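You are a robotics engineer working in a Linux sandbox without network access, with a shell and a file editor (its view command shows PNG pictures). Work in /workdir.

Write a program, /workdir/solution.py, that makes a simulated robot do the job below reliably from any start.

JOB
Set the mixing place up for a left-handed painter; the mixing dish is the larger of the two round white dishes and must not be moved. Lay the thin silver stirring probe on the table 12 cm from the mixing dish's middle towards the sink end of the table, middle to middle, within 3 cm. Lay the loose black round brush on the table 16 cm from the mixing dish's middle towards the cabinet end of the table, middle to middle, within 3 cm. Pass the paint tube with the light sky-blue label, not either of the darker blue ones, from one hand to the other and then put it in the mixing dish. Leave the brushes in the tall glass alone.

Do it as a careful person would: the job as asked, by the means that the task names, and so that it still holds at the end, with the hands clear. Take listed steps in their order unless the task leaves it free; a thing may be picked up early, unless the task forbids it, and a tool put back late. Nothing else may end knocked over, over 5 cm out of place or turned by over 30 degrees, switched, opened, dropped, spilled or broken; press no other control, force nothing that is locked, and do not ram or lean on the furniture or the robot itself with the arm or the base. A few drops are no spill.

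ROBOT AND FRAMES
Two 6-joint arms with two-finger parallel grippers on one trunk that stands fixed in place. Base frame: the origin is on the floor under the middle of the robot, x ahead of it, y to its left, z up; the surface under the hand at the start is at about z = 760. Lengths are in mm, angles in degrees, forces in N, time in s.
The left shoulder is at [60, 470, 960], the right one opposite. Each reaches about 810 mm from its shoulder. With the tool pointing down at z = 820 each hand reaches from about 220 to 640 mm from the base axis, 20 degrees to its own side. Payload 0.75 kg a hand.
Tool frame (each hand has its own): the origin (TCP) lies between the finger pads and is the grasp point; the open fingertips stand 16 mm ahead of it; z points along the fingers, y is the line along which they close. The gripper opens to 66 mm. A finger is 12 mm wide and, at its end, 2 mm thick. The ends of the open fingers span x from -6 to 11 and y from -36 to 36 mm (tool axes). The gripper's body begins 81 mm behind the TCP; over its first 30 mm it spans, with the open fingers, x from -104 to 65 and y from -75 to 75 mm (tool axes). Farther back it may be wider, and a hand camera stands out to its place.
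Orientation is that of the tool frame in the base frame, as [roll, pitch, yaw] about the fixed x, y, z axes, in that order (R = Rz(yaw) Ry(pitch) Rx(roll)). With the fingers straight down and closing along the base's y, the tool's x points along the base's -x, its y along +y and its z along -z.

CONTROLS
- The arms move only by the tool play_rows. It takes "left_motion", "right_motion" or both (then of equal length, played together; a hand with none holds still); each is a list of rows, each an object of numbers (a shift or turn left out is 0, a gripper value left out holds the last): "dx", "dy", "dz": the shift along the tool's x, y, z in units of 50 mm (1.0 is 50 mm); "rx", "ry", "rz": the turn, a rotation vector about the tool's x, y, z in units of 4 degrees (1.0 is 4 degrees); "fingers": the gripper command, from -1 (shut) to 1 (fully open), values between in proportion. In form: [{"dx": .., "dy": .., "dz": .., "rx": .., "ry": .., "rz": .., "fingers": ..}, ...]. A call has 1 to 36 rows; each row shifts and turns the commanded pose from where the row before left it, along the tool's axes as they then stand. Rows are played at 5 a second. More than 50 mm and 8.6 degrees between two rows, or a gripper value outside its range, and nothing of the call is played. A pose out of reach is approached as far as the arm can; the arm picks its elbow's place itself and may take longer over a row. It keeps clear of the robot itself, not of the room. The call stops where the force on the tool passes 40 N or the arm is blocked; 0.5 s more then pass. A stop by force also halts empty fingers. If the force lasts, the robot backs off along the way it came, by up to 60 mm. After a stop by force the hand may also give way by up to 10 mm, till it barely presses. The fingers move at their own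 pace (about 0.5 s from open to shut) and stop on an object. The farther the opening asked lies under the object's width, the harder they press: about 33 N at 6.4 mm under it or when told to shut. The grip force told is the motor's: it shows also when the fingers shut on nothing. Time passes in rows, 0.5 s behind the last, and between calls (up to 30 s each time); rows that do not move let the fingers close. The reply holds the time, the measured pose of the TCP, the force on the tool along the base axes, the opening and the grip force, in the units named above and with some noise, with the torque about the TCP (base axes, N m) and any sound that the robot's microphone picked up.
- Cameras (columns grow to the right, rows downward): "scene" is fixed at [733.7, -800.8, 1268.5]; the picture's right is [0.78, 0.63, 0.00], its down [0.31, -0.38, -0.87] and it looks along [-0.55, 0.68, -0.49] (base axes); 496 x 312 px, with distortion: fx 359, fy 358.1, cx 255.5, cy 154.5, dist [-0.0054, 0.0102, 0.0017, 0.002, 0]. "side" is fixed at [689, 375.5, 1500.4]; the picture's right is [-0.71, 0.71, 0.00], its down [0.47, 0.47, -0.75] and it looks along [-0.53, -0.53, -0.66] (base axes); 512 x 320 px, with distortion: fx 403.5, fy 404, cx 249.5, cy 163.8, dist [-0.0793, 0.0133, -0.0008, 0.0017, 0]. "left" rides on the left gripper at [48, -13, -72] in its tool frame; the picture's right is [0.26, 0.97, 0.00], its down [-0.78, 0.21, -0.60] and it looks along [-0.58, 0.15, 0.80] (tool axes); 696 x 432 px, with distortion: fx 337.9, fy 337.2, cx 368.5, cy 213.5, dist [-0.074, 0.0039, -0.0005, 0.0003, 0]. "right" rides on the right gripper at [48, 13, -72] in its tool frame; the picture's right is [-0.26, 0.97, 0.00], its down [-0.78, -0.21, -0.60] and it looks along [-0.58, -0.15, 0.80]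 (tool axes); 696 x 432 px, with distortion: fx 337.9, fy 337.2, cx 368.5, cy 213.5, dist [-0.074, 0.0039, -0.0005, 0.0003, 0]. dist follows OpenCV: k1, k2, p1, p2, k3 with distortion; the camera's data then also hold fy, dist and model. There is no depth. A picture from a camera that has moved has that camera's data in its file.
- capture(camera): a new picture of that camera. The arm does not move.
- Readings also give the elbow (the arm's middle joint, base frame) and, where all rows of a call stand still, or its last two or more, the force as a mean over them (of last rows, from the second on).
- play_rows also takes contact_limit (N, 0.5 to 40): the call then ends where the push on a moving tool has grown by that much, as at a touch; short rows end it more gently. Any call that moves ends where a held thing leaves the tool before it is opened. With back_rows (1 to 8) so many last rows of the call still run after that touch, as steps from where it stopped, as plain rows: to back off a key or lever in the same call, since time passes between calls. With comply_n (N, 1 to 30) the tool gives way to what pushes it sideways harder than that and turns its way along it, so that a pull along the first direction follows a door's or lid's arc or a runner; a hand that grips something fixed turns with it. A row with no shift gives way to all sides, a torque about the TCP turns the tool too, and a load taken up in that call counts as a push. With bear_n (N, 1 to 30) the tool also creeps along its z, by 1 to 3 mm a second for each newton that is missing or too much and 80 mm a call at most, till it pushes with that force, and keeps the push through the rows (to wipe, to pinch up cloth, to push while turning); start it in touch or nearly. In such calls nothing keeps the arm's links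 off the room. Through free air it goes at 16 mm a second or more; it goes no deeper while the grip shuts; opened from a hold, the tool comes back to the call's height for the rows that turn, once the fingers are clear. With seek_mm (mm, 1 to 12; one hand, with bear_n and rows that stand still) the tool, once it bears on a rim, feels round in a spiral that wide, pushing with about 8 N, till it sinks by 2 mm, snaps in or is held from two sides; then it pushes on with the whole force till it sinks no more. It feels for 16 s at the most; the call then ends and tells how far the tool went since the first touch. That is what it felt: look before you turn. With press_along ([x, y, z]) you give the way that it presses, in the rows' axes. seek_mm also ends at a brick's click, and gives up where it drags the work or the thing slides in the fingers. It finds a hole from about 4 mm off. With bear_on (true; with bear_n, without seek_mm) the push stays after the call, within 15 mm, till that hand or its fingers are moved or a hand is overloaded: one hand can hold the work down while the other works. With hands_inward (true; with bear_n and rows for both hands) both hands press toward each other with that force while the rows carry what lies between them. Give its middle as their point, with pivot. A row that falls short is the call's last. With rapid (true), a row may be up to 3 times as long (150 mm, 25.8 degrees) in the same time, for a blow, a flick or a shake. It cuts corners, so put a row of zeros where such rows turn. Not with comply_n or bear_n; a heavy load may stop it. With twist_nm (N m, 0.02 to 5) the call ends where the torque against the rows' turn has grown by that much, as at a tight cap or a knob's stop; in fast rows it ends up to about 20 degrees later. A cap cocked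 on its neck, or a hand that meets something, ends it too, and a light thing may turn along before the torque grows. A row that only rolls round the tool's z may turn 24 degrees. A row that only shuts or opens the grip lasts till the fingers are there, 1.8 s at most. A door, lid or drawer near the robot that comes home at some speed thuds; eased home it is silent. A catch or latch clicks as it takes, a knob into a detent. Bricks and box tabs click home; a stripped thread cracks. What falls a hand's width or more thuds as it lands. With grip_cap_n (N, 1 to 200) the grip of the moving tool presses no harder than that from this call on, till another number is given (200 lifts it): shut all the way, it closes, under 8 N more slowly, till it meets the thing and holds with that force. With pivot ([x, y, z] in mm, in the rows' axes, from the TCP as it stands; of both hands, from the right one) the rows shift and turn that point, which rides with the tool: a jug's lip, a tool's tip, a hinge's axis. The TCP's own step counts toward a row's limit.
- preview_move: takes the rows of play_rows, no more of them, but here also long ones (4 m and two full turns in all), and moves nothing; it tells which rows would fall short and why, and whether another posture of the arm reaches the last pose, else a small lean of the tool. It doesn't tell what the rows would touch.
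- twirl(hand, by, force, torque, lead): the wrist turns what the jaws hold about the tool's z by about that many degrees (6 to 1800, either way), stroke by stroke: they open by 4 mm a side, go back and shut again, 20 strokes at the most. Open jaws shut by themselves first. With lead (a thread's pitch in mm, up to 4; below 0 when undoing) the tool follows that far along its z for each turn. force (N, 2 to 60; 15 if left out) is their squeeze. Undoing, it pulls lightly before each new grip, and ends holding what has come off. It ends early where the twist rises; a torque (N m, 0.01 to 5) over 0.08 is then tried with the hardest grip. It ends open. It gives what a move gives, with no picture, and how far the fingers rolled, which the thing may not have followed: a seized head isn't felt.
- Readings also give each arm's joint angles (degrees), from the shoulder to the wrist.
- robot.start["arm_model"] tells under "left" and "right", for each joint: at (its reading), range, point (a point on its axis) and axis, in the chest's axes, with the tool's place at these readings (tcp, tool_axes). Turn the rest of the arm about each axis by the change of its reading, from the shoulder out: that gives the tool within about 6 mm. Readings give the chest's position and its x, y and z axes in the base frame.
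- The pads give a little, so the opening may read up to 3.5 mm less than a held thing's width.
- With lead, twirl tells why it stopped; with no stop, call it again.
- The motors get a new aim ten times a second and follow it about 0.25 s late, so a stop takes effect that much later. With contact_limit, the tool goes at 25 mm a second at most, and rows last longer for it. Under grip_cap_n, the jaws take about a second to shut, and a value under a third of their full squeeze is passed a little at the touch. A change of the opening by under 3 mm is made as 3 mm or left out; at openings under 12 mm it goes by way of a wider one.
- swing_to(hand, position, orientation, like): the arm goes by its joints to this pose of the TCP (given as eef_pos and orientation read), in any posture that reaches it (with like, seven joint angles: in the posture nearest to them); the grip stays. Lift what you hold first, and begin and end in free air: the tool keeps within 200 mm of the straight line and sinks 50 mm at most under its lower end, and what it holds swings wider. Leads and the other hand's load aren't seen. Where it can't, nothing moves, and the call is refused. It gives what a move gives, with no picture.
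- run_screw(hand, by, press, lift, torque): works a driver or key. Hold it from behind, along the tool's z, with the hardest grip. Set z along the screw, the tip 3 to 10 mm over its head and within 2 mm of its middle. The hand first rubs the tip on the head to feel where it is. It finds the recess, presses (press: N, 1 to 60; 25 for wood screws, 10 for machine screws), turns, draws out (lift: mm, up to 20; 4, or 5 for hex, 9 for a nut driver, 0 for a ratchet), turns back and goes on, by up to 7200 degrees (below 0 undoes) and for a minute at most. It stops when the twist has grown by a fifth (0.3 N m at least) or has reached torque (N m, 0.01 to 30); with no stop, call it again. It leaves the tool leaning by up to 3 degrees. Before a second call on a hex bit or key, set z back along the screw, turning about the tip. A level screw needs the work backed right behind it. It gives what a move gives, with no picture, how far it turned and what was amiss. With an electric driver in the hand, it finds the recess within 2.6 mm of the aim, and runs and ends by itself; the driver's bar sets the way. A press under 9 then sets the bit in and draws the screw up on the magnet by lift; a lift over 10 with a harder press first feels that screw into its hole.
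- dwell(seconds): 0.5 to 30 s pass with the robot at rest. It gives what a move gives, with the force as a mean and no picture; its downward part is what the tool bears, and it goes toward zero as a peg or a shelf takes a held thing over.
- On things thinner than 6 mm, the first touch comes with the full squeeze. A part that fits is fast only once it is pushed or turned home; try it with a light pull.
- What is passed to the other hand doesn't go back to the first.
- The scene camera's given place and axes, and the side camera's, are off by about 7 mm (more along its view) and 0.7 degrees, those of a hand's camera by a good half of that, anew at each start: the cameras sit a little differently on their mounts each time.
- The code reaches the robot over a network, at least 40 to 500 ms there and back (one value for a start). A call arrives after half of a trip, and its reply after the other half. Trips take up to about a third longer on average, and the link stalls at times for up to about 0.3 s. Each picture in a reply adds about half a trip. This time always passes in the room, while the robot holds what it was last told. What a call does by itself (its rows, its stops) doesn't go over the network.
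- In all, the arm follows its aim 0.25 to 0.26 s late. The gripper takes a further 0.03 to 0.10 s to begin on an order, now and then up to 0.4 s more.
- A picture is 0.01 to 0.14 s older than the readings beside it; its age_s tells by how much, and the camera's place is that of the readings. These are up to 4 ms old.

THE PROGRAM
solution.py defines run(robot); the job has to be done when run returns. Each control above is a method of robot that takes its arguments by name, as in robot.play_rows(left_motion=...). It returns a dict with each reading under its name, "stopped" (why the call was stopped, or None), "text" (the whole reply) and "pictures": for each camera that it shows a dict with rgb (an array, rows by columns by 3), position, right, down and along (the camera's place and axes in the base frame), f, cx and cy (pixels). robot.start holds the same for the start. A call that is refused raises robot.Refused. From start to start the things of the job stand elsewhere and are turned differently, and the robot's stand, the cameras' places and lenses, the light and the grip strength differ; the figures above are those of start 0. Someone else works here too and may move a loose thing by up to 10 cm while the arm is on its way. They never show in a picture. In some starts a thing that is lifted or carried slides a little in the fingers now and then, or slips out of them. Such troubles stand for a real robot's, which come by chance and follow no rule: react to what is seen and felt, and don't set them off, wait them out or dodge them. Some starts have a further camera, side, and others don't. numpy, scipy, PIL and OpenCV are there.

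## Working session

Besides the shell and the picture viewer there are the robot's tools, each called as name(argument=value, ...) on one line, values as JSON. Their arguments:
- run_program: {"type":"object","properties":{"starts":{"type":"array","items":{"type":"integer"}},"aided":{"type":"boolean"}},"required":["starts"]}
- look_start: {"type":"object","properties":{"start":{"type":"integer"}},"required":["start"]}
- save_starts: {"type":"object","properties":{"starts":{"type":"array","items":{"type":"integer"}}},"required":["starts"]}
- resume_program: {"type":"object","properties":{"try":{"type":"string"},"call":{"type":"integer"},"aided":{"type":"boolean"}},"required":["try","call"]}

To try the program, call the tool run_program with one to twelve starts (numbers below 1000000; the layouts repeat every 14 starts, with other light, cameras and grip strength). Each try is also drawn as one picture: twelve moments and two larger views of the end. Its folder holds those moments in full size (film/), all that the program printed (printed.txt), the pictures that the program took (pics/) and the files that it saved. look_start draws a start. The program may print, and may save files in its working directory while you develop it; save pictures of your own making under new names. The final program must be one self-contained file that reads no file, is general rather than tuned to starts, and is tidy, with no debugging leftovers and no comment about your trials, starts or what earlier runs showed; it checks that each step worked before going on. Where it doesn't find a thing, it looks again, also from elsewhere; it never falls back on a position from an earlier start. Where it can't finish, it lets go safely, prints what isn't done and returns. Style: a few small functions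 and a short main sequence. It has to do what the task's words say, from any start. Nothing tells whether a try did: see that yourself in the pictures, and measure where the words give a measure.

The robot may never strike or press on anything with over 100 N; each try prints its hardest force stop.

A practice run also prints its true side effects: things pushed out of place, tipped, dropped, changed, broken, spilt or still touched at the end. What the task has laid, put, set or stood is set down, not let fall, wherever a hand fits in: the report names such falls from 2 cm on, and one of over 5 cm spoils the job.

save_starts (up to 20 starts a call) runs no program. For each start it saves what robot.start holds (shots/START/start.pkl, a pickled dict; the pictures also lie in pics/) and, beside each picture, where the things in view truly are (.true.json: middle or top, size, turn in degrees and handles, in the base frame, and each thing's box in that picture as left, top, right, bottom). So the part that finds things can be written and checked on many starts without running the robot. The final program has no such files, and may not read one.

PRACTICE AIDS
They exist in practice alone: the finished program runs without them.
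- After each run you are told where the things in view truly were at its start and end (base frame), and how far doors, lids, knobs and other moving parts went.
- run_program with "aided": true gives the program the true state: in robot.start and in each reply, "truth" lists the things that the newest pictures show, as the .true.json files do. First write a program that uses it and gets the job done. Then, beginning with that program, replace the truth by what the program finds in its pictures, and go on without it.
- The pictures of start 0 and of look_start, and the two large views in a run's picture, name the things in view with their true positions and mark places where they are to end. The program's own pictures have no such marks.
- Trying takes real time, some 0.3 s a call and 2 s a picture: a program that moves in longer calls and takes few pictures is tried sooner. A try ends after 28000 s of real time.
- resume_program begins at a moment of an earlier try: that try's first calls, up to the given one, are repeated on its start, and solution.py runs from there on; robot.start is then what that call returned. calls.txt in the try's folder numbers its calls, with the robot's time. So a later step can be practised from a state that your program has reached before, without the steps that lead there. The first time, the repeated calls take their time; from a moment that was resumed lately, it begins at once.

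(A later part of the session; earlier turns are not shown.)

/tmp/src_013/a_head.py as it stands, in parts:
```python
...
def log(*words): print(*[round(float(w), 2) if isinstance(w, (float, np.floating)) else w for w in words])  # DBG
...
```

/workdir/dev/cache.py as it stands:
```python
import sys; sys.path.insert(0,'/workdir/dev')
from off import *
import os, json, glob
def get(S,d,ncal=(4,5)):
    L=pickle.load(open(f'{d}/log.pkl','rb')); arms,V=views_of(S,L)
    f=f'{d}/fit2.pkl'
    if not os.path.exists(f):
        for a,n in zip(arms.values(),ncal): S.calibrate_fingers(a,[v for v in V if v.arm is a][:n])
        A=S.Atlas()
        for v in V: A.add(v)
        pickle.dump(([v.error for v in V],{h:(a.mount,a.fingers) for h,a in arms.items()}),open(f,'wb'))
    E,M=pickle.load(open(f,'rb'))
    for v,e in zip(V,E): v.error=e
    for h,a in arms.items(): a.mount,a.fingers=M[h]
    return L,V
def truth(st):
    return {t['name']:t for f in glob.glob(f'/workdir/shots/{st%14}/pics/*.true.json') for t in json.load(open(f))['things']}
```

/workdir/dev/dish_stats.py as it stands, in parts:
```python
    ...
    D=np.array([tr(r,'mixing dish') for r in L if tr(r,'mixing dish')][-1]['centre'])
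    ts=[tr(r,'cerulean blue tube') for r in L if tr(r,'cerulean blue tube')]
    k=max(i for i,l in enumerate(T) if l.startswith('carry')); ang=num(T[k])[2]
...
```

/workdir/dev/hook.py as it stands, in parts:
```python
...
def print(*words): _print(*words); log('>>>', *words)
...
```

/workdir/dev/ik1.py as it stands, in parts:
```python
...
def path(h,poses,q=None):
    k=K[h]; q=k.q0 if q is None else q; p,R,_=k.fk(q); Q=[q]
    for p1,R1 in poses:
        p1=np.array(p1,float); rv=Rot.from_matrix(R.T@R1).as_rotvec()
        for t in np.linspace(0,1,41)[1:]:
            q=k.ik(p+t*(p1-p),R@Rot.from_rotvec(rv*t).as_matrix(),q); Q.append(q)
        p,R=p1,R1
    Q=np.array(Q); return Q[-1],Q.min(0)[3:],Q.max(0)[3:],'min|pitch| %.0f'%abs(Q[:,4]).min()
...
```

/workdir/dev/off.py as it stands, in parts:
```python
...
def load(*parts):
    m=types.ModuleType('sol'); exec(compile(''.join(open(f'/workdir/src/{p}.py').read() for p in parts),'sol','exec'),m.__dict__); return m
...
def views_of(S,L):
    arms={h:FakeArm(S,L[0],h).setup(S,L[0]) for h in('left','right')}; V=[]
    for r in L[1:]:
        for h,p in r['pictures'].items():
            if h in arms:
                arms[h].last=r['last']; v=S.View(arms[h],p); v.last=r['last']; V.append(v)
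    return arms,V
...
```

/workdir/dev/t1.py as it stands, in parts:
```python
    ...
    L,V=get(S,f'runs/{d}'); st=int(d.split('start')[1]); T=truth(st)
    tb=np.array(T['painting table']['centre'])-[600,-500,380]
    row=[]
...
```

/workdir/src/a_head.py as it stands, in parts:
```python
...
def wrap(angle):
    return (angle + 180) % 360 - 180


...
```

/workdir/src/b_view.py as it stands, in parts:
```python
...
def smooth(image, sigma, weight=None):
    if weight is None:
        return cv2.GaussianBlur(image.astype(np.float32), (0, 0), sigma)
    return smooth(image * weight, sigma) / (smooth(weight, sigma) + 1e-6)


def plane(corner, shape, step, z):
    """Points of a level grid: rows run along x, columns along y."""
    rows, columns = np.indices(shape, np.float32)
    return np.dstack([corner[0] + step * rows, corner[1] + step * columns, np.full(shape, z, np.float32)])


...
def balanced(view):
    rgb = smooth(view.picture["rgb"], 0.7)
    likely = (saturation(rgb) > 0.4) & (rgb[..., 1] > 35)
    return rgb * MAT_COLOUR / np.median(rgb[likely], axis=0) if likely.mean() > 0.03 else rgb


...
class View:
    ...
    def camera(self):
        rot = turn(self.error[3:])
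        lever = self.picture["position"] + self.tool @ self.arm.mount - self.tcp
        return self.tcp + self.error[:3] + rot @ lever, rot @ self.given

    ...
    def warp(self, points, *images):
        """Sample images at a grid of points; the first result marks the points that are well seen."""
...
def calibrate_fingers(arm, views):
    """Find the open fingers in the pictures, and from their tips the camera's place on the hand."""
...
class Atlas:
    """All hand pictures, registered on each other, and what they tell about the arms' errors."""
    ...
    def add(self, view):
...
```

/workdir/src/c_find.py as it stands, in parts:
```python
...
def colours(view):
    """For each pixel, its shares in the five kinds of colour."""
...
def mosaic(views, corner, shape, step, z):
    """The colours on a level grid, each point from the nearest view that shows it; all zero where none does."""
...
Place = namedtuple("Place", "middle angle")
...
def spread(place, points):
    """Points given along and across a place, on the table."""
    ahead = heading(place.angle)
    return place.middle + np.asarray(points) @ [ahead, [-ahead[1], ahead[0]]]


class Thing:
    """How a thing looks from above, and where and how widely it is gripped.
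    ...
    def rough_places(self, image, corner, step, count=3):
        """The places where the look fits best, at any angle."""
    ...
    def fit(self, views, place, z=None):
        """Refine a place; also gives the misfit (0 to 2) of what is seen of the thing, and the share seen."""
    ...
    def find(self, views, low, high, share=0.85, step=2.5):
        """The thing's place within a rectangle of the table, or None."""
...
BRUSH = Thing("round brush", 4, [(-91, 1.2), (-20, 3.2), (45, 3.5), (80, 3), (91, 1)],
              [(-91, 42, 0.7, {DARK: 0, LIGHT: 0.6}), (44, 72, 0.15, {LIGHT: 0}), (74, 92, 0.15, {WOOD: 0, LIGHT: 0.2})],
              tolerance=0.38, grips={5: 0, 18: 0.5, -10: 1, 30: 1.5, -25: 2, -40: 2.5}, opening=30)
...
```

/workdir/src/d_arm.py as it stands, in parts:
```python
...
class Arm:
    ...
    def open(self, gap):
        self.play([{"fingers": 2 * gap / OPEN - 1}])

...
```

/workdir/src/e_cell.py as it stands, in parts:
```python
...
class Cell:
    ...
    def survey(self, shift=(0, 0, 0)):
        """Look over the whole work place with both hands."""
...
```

View /workdir/view/sheet.png

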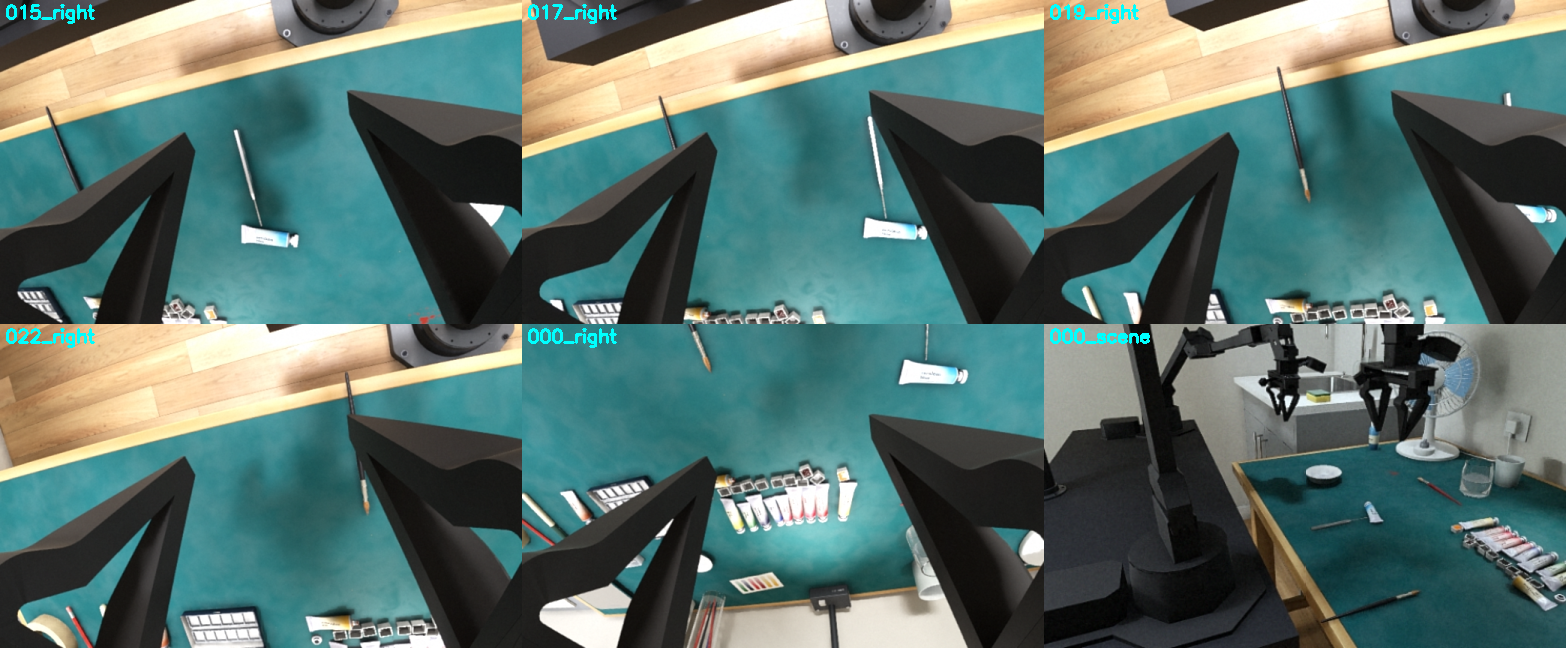

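```bash
cd /workdir && cat dev/off.py && cat > dev/t13.py <<'E'
import sys; sys.path.insert(0,'/workdir/dev')
from cache import *
S=load('a_head','b_view','c_find')
L,V=get(S,'runs/021_start307')
views=V[:9]
corner=np.array([200.,-680]); 
pal=np.array([[40,110,110],[220,170,90],[0,0,0],[255,255,255],[80,160,255]],np.float32)
ims=[]
for vs in (views,[V[7]]):
    m=S.mosaic(vs,corner,(280,300),1.0,S.BRUSH.z); ims.append(m@pal)
g=S.plane(corner,(280,300),1.0,S.BRUSH.z)
ims.append(V[7].warp(g,S.balanced(V[7]))[1])
cv2.imwrite('view/m.png',cv2.resize(np.hstack(ims)[...,::-1].clip(0,255).astype(np.uint8),None,fx=1.7,fy=1.7))
print(S.BRUSH.find(views,*S.WORKPLACE)); 
for f in S.BRUSH.fits: print(f)
for vs in (views,[V[7]]): print(S.BRUSH.fit(vs,S.Place(np.array([333.,-518]),0)))
E
python dev/t13.py
```

```text
import sys, pickle, time, types
import numpy as np
np.set_printoptions(precision=1,suppress=True,linewidth=200)
def load(*parts):
    m=types.ModuleType('sol'); exec(compile(''.join(open(f'/workdir/src/{p}.py').read() for p in parts),'sol','exec'),m.__dict__); return m
class FakeArm:
    def __init__(s,S,start,h):
        s.name=h; s.side=1 if h=='left' else -1; s.chain=S.Chain(start['arm_model'][h],np.array(start['chest position'])); s.mount=np.zeros(3)
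    def setup(s,S,start):
        s.last=start; p=start['pictures'][s.name]; pos,ax=s.read_pose(); s.camera_place=(p['position']-pos)@ax; s.camera_axes=ax.T@S.camera_axes(p); return s
    def joints(s): return np.array(s.last[s.name+'_joint angles'])[s.chain.JOINTS]
    def gap(s): return s.last[s.name+'_finger_gap']
    def read_pose(s):
        from scipy.spatial.transform import Rotation
        return np.array(s.last[s.name+'_eef_pos']),Rotation.from_euler('xyz',s.last[s.name+'_orientation'],degrees=True).as_matrix()
def views_of(S,L):
    arms={h:FakeArm(S,L[0],h).setup(S,L[0]) for h in('left','right')}; V=[]
    for r in L[1:]:
        for h,p in r['pictures'].items():
            if h in arms:
                arms[h].last=r['last']; v=S.View(arms[h],p); v.last=r['last']; V.append(v)
    return arms,V
if __name__=='__main__':
    S=load('a_head','b_view')
    for st in sys.argv[1:]:
        L=pickle.load(open(f'runs/005_start{st}/log.pkl','rb')); arms,V=views_of(S,L)
        for a in arms.values(): S.calibrate_fingers(a,[v for v in V if v.arm is a][:4]); print(st,a.name,a.mount)
        A=S.Atlas(); t=time.time(); P=[]
        for v in V: P.append(A.error(v.arm,v.joints)); A.add(v); v.first=v.error.copy()
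        print('time',time.time()-t)
        ms=[np.median(abs(A.landing(V[a],V[a].camera(),r[0])[0]-A.landing(V[b],V[b].camera(),r[1])[0])) for (a,b),r in A.links.items()]
        print('links',len(ms),np.percentile(ms,[50,90,100]).round(2).tolist(),[sum(len(r[0]) for p,r in A.links.items() if k in p) for k in range(len(V))])
        for k,v in enumerate(V):
            n=sum(len(r[0]) for p,r in A.links.items() if k in p)
            if st==sys.argv[1]: print(v.arm.name[0],v.tcp.round(),n,'err',v.error,'innov',v.first-P[k])
        pickle.dump([(v.arm.name,v.joints,v.jacobian,v.error,v.tcp,v.tool,v.last,sum(len(r[0]) for p,r in A.links.items() if k in p)) for k,v in enumerate(V)],open(f'runs/005_start{st}/err.pkl','wb'))Traceback (most recent call last):
  File "/workdir/dev/t13.py", line 13, in <module>
    cv2.imwrite('view/m.png',cv2.resize(np.hstack(ims)[...,::-1].clip(0,255).astype(np.uint8),None,fx=1.7,fy=1.7))
    ^^^
NameError: name 'cv2' is not defined
```

View /workdir/view/m.png

```text
The path /workdir/view/m.png does not exist. Please provide a valid path.
```

```bash
cd /workdir && sed -i 's/^from cache import \*/from cache import *\nimport cv2/' dev/t13.py && python dev/t13.py
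```

```text
None
Fit(place=Place(middle=array([ 339.5, -519.9]), angle=np.float64(0.592101814364014)), misfit=np.float64(0.3878024913911506), seen=np.float32(0.9999998))
Fit(place=Place(middle=array([ 350.2, -520.1]), angle=np.float64(-177.01537998608796)), misfit=np.float64(0.5448772737237542), seen=np.float32(0.9999999))
Fit(place=Place(middle=array([ 191.6, -704.5]), angle=np.float64(2.2606423771147206)), misfit=np.float64(0.9960044123691407), seen=np.float32(0.9975783))
Fit(place=Place(middle=array([ 219.9, -726.7]), angle=np.float64(171.0168728945905)), misfit=np.float64(0.935217223789361), seen=np.float32(0.9999999))
Fit(place=Place(middle=array([ 192. , -691.1]), angle=np.float64(6.0929461312830995)), misfit=np.float64(1.0099083500936659), seen=np.float32(0.9999998))
Fit(place=Place(middle=array([ 220.5, -703.4]), angle=np.float64(179.08647473853802)), misfit=np.float64(0.924444401548753), seen=np.float32(0.9942825))
Fit(place=Place(middle=array([ 340. , -519.9]), angle=np.float64(0.6807891104465682)), misfit=np.float64(0.3872087545172133), seen=np.float32(0.9999998))
Fit(place=Place(middle=array([ 339.9, -519.7]), angle=np.float64(0.4754365404996861)), misfit=np.float64(0.5849634560877304), seen=np.float32(0.9999998))
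```

View /workdir/view/m.png

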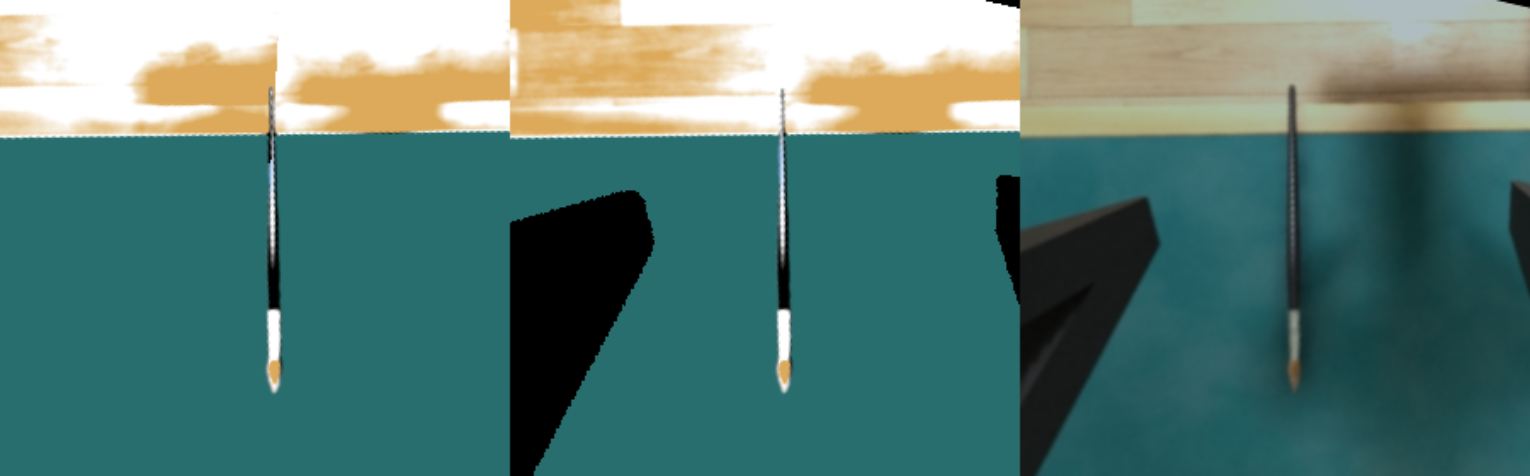

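```bash
cd /workdir && ls -d runs/*/log.pkl | sed 's/_start.*//' | sort | uniq -c && cat > dev/prep.py <<'E'
import sys; sys.path.insert(0,'/workdir/dev')
from cache import *
S=load('a_head','b_view','c_find')
for d in sys.argv[1:]:
    f=f'{d}/survey.pkl'
    if os.path.exists(f) or not os.path.exists(d+'/log.pkl'): continue
    L=pickle.load(open(f'{d}/log.pkl','rb'))[:10]; arms,V=views_of(S,L)
    if [v.arm.name for v in V]!=['left']*4+['right']*5: print('skip',d); continue
    for a in arms.values(): S.calibrate_fingers(a,[v for v in V if v.arm is a])
    A=S.Atlas()
    for v in V: A.add(v)
    pickle.dump((L,[v.error for v in V],{h:(a.mount,a.fingers) for h,a in arms.items()}),open(f,'wb'))
E
export OMP_NUM_THREADS=1 OPENBLAS_NUM_THREADS=1; time (ls -d runs/01[0-9]_* runs/02*_* | xargs -P2 -n 20 python dev/prep.py); ls runs/*/survey.pkl | wc -l
grep -h "^locate" runs/01[4-9]*/log.txt runs/02*/log.txt | awk '{n=$2" "$3; m=$(NF-1); s=$NF; if (s>0.85) print n, m}' | sort -k1,2 -k3,3nr | awk '{k=$1" "$2; if (c[k]++<14) a[k]=a[k]" "$3} END{for(k in a) print k, c[k], a[k]}'
```

```text
      1 runs/003
      1 runs/004
      4 runs/005
      7 runs/006
      1 runs/007
      1 runs/008
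      1 runs/009
      2 runs/010
      8 runs/011
     12 runs/013
     12 runs/014
     10 runs/019
     11 runs/020
     12 runs/021
67
sky-blue tube 44  0.25 0.24 0.23 0.23 0.21 0.21 0.2 0.17 0.17 0.16 0.14 0.14 0.13 0.13
round brush 133  1.01 1.01 1.01 0.26 0.24 0.23 0.23 0.22 0.22 0.21 0.2 0.2 0.2 0.19
stirring probe 233  1.0 1.0 1.0 1.0 1.0 0.4 0.35 0.29 0.28 0.27 0.22 0.2 0.19 0.18
mixing dish 45  0.17 0.16 0.14 0.14 0.13 0.13 0.13 0.12 0.12 0.12 0.1 0.1 0.1 0.09
real	4m48.100s
user	8m11.206s
sys	0m11.073s
```

```bash
cd /workdir && cat > dev/margins.py <<'E'
import sys; sys.path.insert(0,'/workdir/dev')
from cache import *
import re
from multiprocessing import Pool
S=load('a_head','b_view','c_find')
NAMES=[(S.DISH,'mixing dish',0),(S.PROBE,'stirring probe',0),(S.BRUSH,'round brush',0),(S.TUBE,'cerulean blue tube',90)]
def survey(d):
    L,E,M=pickle.load(open(d+'/survey.pkl','rb')); arms,V=views_of(S,L)
    for v,e in zip(V,E): v.error=e
    for h,a in arms.items(): a.mount,a.fingers=M[h]
    return V
def one(d):
    st=int(re.search(r'start(\d+)',d)[1]); T=truth(st); V=survey(d); out=[]
    for th,n,o in NAMES:
        c=np.array(T[n]['centre'][:2]); rp=th.rough_places
        th.rough_places=lambda *a:S.Thing.rough_places(th,*a,count=5)
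        th.find(V,*S.WORKPLACE)
        fs=[f for f in th.fits if f.seen>.85]
        good=[f for f in fs if np.linalg.norm(f.place.middle-c)<25 and (th is S.DISH or abs(S.wrap(f.place.angle-T[n]['yaw']-o))<20)]
        flip=[f for f in fs if np.linalg.norm(f.place.middle-c)<70 and not any(f is g for g in good)]
        bad=[f for f in fs if np.linalg.norm(f.place.middle-c)>=70]
        m=lambda L:min([f.misfit for f in L],default=9)
        b=min(bad,key=lambda f:f.misfit,default=None)
        out.append((m(good),m(flip),m(bad),b and b.place.middle))
    return d,out
if __name__=='__main__':
    ds=sorted(os.path.dirname(f) for f in glob.glob('runs/*/survey.pkl'))
    if len(sys.argv)>1: ds=[d for d in ds if any(a in d for a in sys.argv[1:])]
    with Pool(2) as p: R=p.map(one,ds)
    pickle.dump(R,open('/tmp/margins.pkl','wb'))
    for k,(th,n,o) in enumerate(NAMES):
        print(n,'tol',th.tolerance)
        f=lambda d:d[5:].replace('_start','/')
        print('  true worst ',[(f(d),round(float(o[k][0]),2)) for d,o in sorted(R,key=lambda r:-r[1][k][0])[:8]],'median',round(float(np.median([o[k][0] for d,o in R])),2))
        print('  flip margin',[(f(d),round(float(o[k][1]-o[k][0]),2)) for d,o in sorted(R,key=lambda r:r[1][k][1]-r[1][k][0])[:5]])
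        print('  false best ',[(f(d),round(float(o[k][2]),2),o[k][3].round().tolist()) for d,o in sorted(R,key=lambda r:r[1][k][2])[:5] if o[k][3] is not None])
E
export OMP_NUM_THREADS=1 OPENBLAS_NUM_THREADS=1; time python dev/margins.py
```

```text
mixing dish tol 0.4
  true worst  [('013/31', 0.24), ('020/115', 0.23), ('014/101', 0.23), ('020/125', 0.23), ('019/217', 0.22), ('010/29', 0.22), ('021/309', 0.21), ('014/111', 0.21)] median 0.12
  flip margin [('013/31', 8.76), ('020/115', 8.77), ('014/101', 8.77), ('020/125', 8.77), ('019/217', 8.78)]
  false best  [('013/54', 0.41, [569.0, -412.0]), ('019/253', 0.42, [532.0, -698.0]), ('021/306', 0.42, [563.0, -413.0]), ('021/309', 0.42, [531.0, -701.0]), ('010/29', 0.43, [570.0, -407.0])]
stirring probe tol 0.35
  true worst  [('020/116', 0.16), ('011/42', 0.15), ('011/46', 0.14), ('020/112', 0.14), ('021/306', 0.12), ('013/47', 0.12), ('021/308', 0.12), ('019/217', 0.12)] median 0.08
  flip margin [('021/301', 0.07), ('011/46', 0.08), ('014/102', 0.08), ('011/42', 0.08), ('019/102', 0.09)]
  false best  [('013/48', 0.4, [573.0, -709.0]), ('021/308', 0.4, [608.0, -400.0]), ('011/53', 0.4, [570.0, -606.0]), ('020/114', 0.41, [622.0, -396.0]), ('013/50', 0.42, [578.0, -709.0])]
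round brush tol 0.38
  true worst  [('021/307', 9.0), ('019/209', 0.37), ('013/41', 0.36), ('020/125', 0.35), ('014/111', 0.35), ('014/108', 0.3), ('020/120', 0.28), ('021/302', 0.27)] median 0.18
  flip margin [('021/307', 0.0), ('019/209', 0.1), ('020/125', 0.11), ('014/111', 0.12), ('019/217', 0.16)]
  false best  [('019/217', 0.42, [228.0, 59.0]), ('019/209', 0.43, [245.0, -119.0]), ('014/105', 0.43, [232.0, 55.0]), ('014/103', 0.45, [224.0, -110.0]), ('013/33', 0.45, [226.0, -106.0])]
cerulean blue tube tol 0.5
  true worst  [('014/105', 0.46), ('019/219', 0.45), ('019/275', 0.44), ('014/107', 0.44), ('021/303', 0.43), ('014/108', 0.43), ('011/52', 0.42), ('011/51', 0.42)] median 0.13
  flip margin [('011/53', 0.28), ('021/307', 0.28), ('020/112', 0.3), ('011/42', 0.32), ('019/253', 0.35)]
  false best  [('014/102', 0.48, [591.0, -379.0]), ('019/244', 0.48, [593.0, -383.0]), ('019/102', 0.49, [593.0, -379.0]), ('014/109', 0.79, [192.0, -671.0]), ('013/48', 0.8, [193.0, -702.0])]
real	7m55.085s
user	14m38.358s
sys	0m2.141s
```

```bash
cd /workdir && cat > dev/cols.py <<'E'
import sys; sys.path.insert(0,'/workdir/dev')
from margins import *
import cv2
def one(d):
    st=int(re.search(r'start(\d+)',d)[1]); T=truth(st); V=survey(d); out={}
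    edge=T['painting table']['centre'][0]-400
    D=np.array(T['mixing dish']['centre'][:2]); t=T['cerulean blue tube']; tp=S.Place(np.array(t['centre'][:2]),t['yaw']+90)
    p=T['stirring probe']; pp=S.Place(np.array(p['centre'][:2]),p['yaw'])
    res=[]
    for v in V:
        raw=S.smooth(v.picture['rgb'],0.7); bal=S.balanced(v)
        g=S.plane((edge-60,-700),(60,480),2.0,760); seen,r,b,m=v.warp(g,raw,bal,S.colours(v)[0])
        cols=seen.all(0)
        if cols.sum()>20:
            e=np.median((m[:,cols]>0.5).argmax(0)).astype(int)
            out.setdefault('edge',[]).append(edge-60+2*e)
            for k,sl in(('border',slice(e-8,e-2)),('floor',slice(max(e-30,0),e-14))):
                out.setdefault(k,[]).append(np.c_[r[sl][:,cols].reshape(-1,3),b[sl][:,cols].reshape(-1,3)][::7])
        seen,r,b=v.warp(S.plane(D-24,(13,13),4.0,780),raw,bal)
        out.setdefault('dish',[]).append(np.c_[r[seen],b[seen]])
        pts=S.spread(tp,[(a,c) for a in range(-28,-8,2) for c in(-3,0,3)]); pts=np.c_[pts,np.full(len(pts),770)][None].astype(np.float32)
        seen,r,b=v.warp(pts,raw,bal); out.setdefault('tube',[]).append(np.c_[r[seen],b[seen]])
    return d,{k:np.concatenate(x) if k!='edge' else np.median(x) for k,x in out.items()}
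if __name__=='__main__':
    ds=sorted(os.path.dirname(f) for f in glob.glob('runs/*/survey.pkl'))
    with Pool(2) as p: R=p.map(one,ds)
    pickle.dump(R,open('/tmp/cols.pkl','wb'))
    np.set_printoptions(precision=2)
    for d,o in R:
        s=f"{d[5:].replace('_start','/'):8}{o['edge']:4.0f}"
        for k,q in(('border',90),('floor',80),('dish',10),('tube',20)):
            x=o[k]+1; s+=f" |{k[0]} R{np.median(x[:,0]):4.0f} raw {np.percentile(x[:,2]/x[:,0],q):.2f} bal {np.percentile(x[:,5]/x[:,3],q):.2f}"
        print(s)
E
export OMP_NUM_THREADS=1 OPENBLAS_NUM_THREADS=1; time python dev/cols.py
```

```text
010/29   220 |b R 174 raw 0.61 bal 0.61 |f R 163 raw 0.69 bal 0.70 |d R 204 raw 1.03 bal 0.95 |t R 191 raw 1.05 bal 0.98
010/37   214 |b R 175 raw 0.60 bal 0.63 |f R 170 raw 0.68 bal 0.69 |d R 219 raw 0.96 bal 0.93 |t R 186 raw 1.03 bal 1.06
011/40   216 |b R 152 raw 0.66 bal 0.63 |f R 159 raw 0.79 bal 0.76 |d R 231 raw 1.01 bal 0.94 |t R 177 raw 1.06 bal 0.99
011/42   210 |b R 193 raw 0.67 bal 0.67 |f R 196 raw 0.79 bal 0.79 |d R 221 raw 0.96 bal 0.87 |t R 213 raw 1.05 bal 0.97
011/44   222 |b R 166 raw 0.61 bal 0.61 |f R 161 raw 0.70 bal 0.71 |d R 212 raw 0.95 bal 0.90 |t R 177 raw 1.05 bal 1.00
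011/46   222 |b R 193 raw 0.61 bal 0.66 |f R 195 raw 0.70 bal 0.76 |d R 239 raw 0.99 bal 0.93 |t R 197 raw 1.01 bal 1.08
011/49   266 |b R 200 raw 0.74 bal 0.74 |f R 177 raw 0.86 bal 0.86 |d R 199 raw 0.99 bal 0.91 |t R 203 raw 1.05 bal 1.03
011/51   216 |b R 175 raw 0.69 bal 0.68 |f R 186 raw 0.78 bal 0.78 |d R 243 raw 1.00 bal 0.94 |t R 194 raw 1.07 bal 1.05
011/52   222 |b R 188 raw 0.64 bal 0.67 |f R 180 raw 0.73 bal 0.76 |d R 219 raw 0.94 bal 0.89 |t R 201 raw 1.03 bal 1.08
011/53   224 |b R 203 raw 0.59 bal 0.64 |f R 220 raw 0.73 bal 0.80 |d R 245 raw 1.00 bal 0.93 |t R 243 raw 1.00 bal 1.10
013/31   270 |b R 206 raw 0.75 bal 0.74 |f R 183 raw 0.77 bal 0.76 |d R 209 raw 1.01 bal 0.93 |t R 170 raw 1.07 bal 1.06
013/33   274 |b R 192 raw 0.78 bal 0.77 |f R 175 raw 0.80 bal 0.78 |d R 245 raw 1.00 bal 0.92 |t R 194 raw 1.07 bal 0.97
013/34   224 |b R 152 raw 0.61 bal 0.62 |f R 156 raw 0.72 bal 0.72 |d R 255 raw 1.00 bal 0.90 |t R 187 raw 1.00 bal 0.96
013/36   234 |b R 192 raw 0.64 bal 0.63 |f R 190 raw 0.75 bal 0.73 |d R 205 raw 1.02 bal 0.92 |t R 187 raw 1.12 bal 1.08
013/41   278 |b R 218 raw 0.71 bal 0.72 |f R 198 raw 0.73 bal 0.74 |d R 240 raw 1.00 bal 0.95 |t R 224 raw 1.05 bal 1.03
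013/43   218 |b R 184 raw 0.62 bal 0.62 |f R 192 raw 0.75 bal 0.75 |d R 245 raw 1.00 bal 0.92 |t R 215 raw 1.04 bal 0.98
013/45   270 |b R 212 raw 0.74 bal 0.76 |f R 193 raw 0.76 bal 0.78 |d R 231 raw 0.99 bal 0.92 |t R 179 raw 1.03 bal 1.04
013/47   274 |b R 204 raw 0.76 bal 0.78 |f R 186 raw 0.78 bal 0.79 |d R 227 raw 0.97 bal 0.92 |t R 206 raw 1.05 bal 0.97
013/48   224 |b R 203 raw 0.62 bal 0.69 |f R 207 raw 0.71 bal 0.78 |d R 228 raw 0.97 bal 0.94 |t R 211 raw 1.00 bal 1.00
013/50   232 |b R 166 raw 0.65 bal 0.66 |f R 164 raw 0.73 bal 0.74 |d R 217 raw 1.05 bal 0.92 |t R 167 raw 1.10 bal 1.06
013/54   217 |b R 179 raw 0.57 bal 0.64 |f R 186 raw 0.68 bal 0.77 |d R 255 raw 0.87 bal 0.98 |t R 204 raw 0.95 bal 1.05
013/63   268 |b R 211 raw 0.78 bal 0.73 |f R 184 raw 0.93 bal 0.87 |d R 237 raw 1.03 bal 0.92 |t R 214 raw 1.11 bal 1.04
014/100  222 |b R 184 raw 0.62 bal 0.64 |f R 179 raw 0.72 bal 0.75 |d R 226 raw 0.96 bal 0.90 |t R 193 raw 1.06 bal 1.00
014/101  270 |b R 198 raw 0.78 bal 0.71 |f R 180 raw 0.79 bal 0.72 |d R 223 raw 1.01 bal 0.92 |t R 160 raw 1.12 bal 1.01
014/102  223 |b R 197 raw 0.63 bal 0.66 |f R 187 raw 0.70 bal 0.72 |d R 231 raw 1.03 bal 0.90 |t R 194 raw 1.07 bal 1.08
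014/103  275 |b R 217 raw 0.72 bal 0.78 |f R 196 raw 0.74 bal 0.78 |d R 230 raw 0.99 bal 0.95 |t R 210 raw 1.03 bal 1.02
014/104  222 |b R 197 raw 0.62 bal 0.67 |f R 198 raw 0.72 bal 0.77 |d R 208 raw 1.00 bal 0.93 |t R 208 raw 1.03 bal 1.01
014/105  268 |b R 211 raw 0.77 bal 0.79 |f R 192 raw 0.91 bal 0.93 |d R 246 raw 1.00 bal 0.97 |t R 219 raw 1.08 bal 1.07
014/106  232 |b R 165 raw 0.63 bal 0.63 |f R 162 raw 0.72 bal 0.71 |d R 213 raw 1.03 bal 0.93 |t R 179 raw 1.11 bal 1.07
014/107  214 |b R 195 raw 0.66 bal 0.69 |f R 200 raw 0.75 bal 0.79 |d R 213 raw 0.96 bal 0.93 |t R 207 raw 1.03 bal 1.08
014/108  220 |b R 193 raw 0.63 bal 0.66 |f R 188 raw 0.72 bal 0.75 |d R 236 raw 0.98 bal 0.91 |t R 205 raw 1.05 bal 1.08
014/109  224 |b R 184 raw 0.59 bal 0.64 |f R 201 raw 0.72 bal 0.79 |d R 250 raw 0.94 bal 1.00 |t R 231 raw 1.01 bal 1.11
014/110  216 |b R 174 raw 0.64 bal 0.67 |f R 174 raw 0.76 bal 0.79 |d R 233 raw 0.94 bal 0.96 |t R 199 raw 0.98 bal 1.00
014/111  276 |b R 209 raw 0.67 bal 0.71 |f R 190 raw 0.69 bal 0.74 |d R 233 raw 0.96 bal 0.93 |t R 218 raw 0.99 bal 1.01
019/102  224 |b R 201 raw 0.64 bal 0.66 |f R 191 raw 0.70 bal 0.72 |d R 231 raw 1.03 bal 0.90 |t R 196 raw 1.07 bal 1.08
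019/203  268 |b R 199 raw 0.75 bal 0.73 |f R 179 raw 0.93 bal 0.90 |d R 205 raw 1.03 bal 0.91 |t R 204 raw 1.07 bal 1.01
019/209  278 |b R 141 raw 0.70 bal 0.64 |f R 130 raw 0.72 bal 0.66 |d R 225 raw 1.02 bal 0.87 |t R 147 raw 1.06 bal 0.92
019/217  268 |b R 132 raw 0.75 bal 0.67 |f R 118 raw 0.86 bal 0.80 |d R 210 raw 1.02 bal 0.87 |t R 127 raw 1.05 bal 0.96
019/219  214 |b R 177 raw 0.66 bal 0.71 |f R 180 raw 0.75 bal 0.82 |d R 213 raw 0.95 bal 0.97 |t R 190 raw 1.01 bal 1.10
019/235  224 |b R 186 raw 0.55 bal 0.64 |f R 202 raw 0.66 bal 0.77 |d R 245 raw 0.95 bal 0.94 |t R 237 raw 0.97 bal 1.13
019/244  222 |b R 226 raw 0.74 bal 0.68 |f R 225 raw 0.88 bal 0.80 |d R 255 raw 0.98 bal 0.84 |t R 254 raw 1.00 bal 0.91
019/246  232 |b R 206 raw 0.59 bal 0.64 |f R 198 raw 0.68 bal 0.73 |d R 245 raw 0.98 bal 0.93 |t R 206 raw 1.03 bal 1.09
019/253  218 |b R 221 raw 0.73 bal 0.69 |f R 225 raw 0.89 bal 0.84 |d R 245 raw 0.98 bal 0.88 |t R 243 raw 1.00 bal 0.94
019/275  214 |b R 167 raw 0.74 bal 0.69 |f R 171 raw 0.84 bal 0.80 |d R 208 raw 0.97 bal 0.91 |t R 186 raw 1.14 bal 1.07
020/112  208 |b R 221 raw 0.62 bal 0.67 |f R 224 raw 0.77 bal 0.84 |d R 222 raw 0.89 bal 0.88 |t R 230 raw 1.00 bal 1.02
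020/113  218 |b R 164 raw 0.60 bal 0.63 |f R 169 raw 0.72 bal 0.77 |d R 246 raw 0.91 bal 0.93 |t R 191 raw 0.97 bal 0.99
020/114  220 |b R 198 raw 0.66 bal 0.69 |f R 191 raw 0.75 bal 0.78 |d R 237 raw 0.93 bal 0.93 |t R 203 raw 1.05 bal 1.04
020/115  270 |b R 187 raw 0.79 bal 0.72 |f R 174 raw 0.82 bal 0.74 |d R 216 raw 1.04 bal 0.90 |t R 155 raw 1.13 bal 1.01
020/116  224 |b R 192 raw 0.62 bal 0.65 |f R 184 raw 0.71 bal 0.73 |d R 220 raw 1.01 bal 0.88 |t R 170 raw 1.04 bal 1.07
020/117  274 |b R 191 raw 0.73 bal 0.73 |f R 172 raw 0.73 bal 0.74 |d R 204 raw 1.02 bal 0.93 |t R 184 raw 1.06 bal 0.99
020/118  222 |b R 163 raw 0.68 bal 0.64 |f R 164 raw 0.83 bal 0.77 |d R 222 raw 1.02 bal 0.91 |t R 196 raw 1.07 bal 0.96
020/120  232 |b R 211 raw 0.62 bal 0.67 |f R 207 raw 0.71 bal 0.77 |d R 232 raw 1.00 bal 0.97 |t R 201 raw 1.05 bal 1.10
020/122  221 |b R 179 raw 0.64 bal 0.65 |f R 179 raw 0.73 bal 0.75 |d R 215 raw 0.91 bal 0.89 |t R 187 raw 1.05 bal 1.06
020/124  218 |b R 198 raw 0.60 bal 0.64 |f R 200 raw 0.72 bal 0.79 |d R 233 raw 1.00 bal 0.97 |t R 209 raw 1.01 bal 1.03
020/125  278 |b R 203 raw 0.70 bal 0.70 |f R 184 raw 0.72 bal 0.72 |d R 231 raw 1.02 bal 0.93 |t R 210 raw 1.05 bal 0.98
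021/300  222 |b R 203 raw 0.61 bal 0.68 |f R 197 raw 0.69 bal 0.77 |d R 233 raw 1.00 bal 0.95 |t R 230 raw 1.00 bal 1.02
021/301  268 |b R 188 raw 0.73 bal 0.70 |f R 173 raw 0.98 bal 0.93 |d R 232 raw 0.99 bal 0.94 |t R 191 raw 1.08 bal 1.01
021/302  232 |b R 192 raw 0.68 bal 0.67 |f R 188 raw 0.81 bal 0.79 |d R 237 raw 1.00 bal 0.94 |t R 198 raw 1.12 bal 1.07
021/303  216 |b R 201 raw 0.66 bal 0.70 |f R 213 raw 0.74 bal 0.79 |d R 227 raw 0.98 bal 0.93 |t R 208 raw 1.02 bal 1.05
021/304  220 |b R 183 raw 0.75 bal 0.64 |f R 182 raw 0.91 bal 0.78 |d R 213 raw 0.95 bal 0.84 |t R 192 raw 1.18 bal 0.97
021/305  224 |b R 148 raw 0.60 bal 0.59 |f R 157 raw 0.75 bal 0.75 |d R 194 raw 1.04 bal 0.92 |t R 189 raw 1.08 bal 1.06
021/306  216 |b R 170 raw 0.62 bal 0.64 |f R 181 raw 0.75 bal 0.77 |d R 234 raw 1.01 bal 0.93 |t R 209 raw 1.05 bal 0.97
021/307  278 |b R 255 raw 0.80 bal 0.89 |f R 249 raw 0.75 bal 0.84 |d R 236 raw 1.00 bal 0.98 |t R 255 raw 1.00 bal 1.07
021/308  208 |b R 184 raw 0.69 bal 0.69 |f R 185 raw 0.84 bal 0.84 |d R 215 raw 0.97 bal 0.90 |t R 203 raw 1.10 bal 1.01
021/309  218 |b R 218 raw 0.63 bal 0.66 |f R 212 raw 0.76 bal 0.80 |d R 241 raw 1.00 bal 0.96 |t R 230 raw 1.04 bal 1.01
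021/310  222 |b R 204 raw 0.58 bal 0.64 |f R 194 raw 0.66 bal 0.72 |d R 217 raw 0.95 bal 0.89 |t R 188 raw 0.99 bal 1.02
021/311  268 |b R 212 raw 0.74 bal 0.74 |f R 191 raw 0.76 bal 0.76 |d R 243 raw 0.98 bal 0.94 |t R 177 raw 1.04 bal 1.04
real	0m17.951s
user	0m30.703s
sys	0m1.030s
```

```bash
cd /workdir && cat > dev/show.py <<'E'
import sys; sys.path.insert(0,'/workdir/dev')
from margins import *
import cv2
pal=np.array([[40,110,110],[220,170,90],[0,0,0],[255,255,255],[80,160,255]],np.float32)
rows=[]
for a in sys.argv[1:]:
    d,k,*xy=a.split(':'); d='runs/'+d.replace('/','_start'); th,n,o=NAMES[int(k)]
    st=int(re.search(r'start(\d+)',d)[1]); T=truth(st); V=survey(d); c=np.array(T[n]['centre'][:2]) if not xy else np.array(xy,float)
    r=th.radius+15; m=S.mosaic(V,c-r,(4*r,4*r),0.5,th.z); g=S.plane(c-r,(4*r,4*r),0.5,th.z)
    im=np.zeros((4*r,4*r,3)); near=np.full((4*r,4*r),np.inf)
    for v in V:
        seen,x=v.warp(g,S.balanced(v)); dist=np.linalg.norm(g-v.camera()[0],axis=-1); b=seen&(dist<near); im[b]=x[b]; near[b]=dist[b]
    x=cv2.resize(np.vstack([im,(m@pal)+(m.sum(2)==0)[...,None]*[80,0,80]]).clip(0,255).astype(np.uint8)[...,::-1],(260,520)).copy()
    cv2.putText(x,a,(3,14),0,.45,(0,255,255),1); rows.append(x)
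cv2.imwrite('view/m.png',np.hstack(rows))
E
python dev/show.py 014/105:3 019/219:3 014/108:3 021/303:3 014/102:3:591:-379 019/209:2
```

```text
(no output)
```

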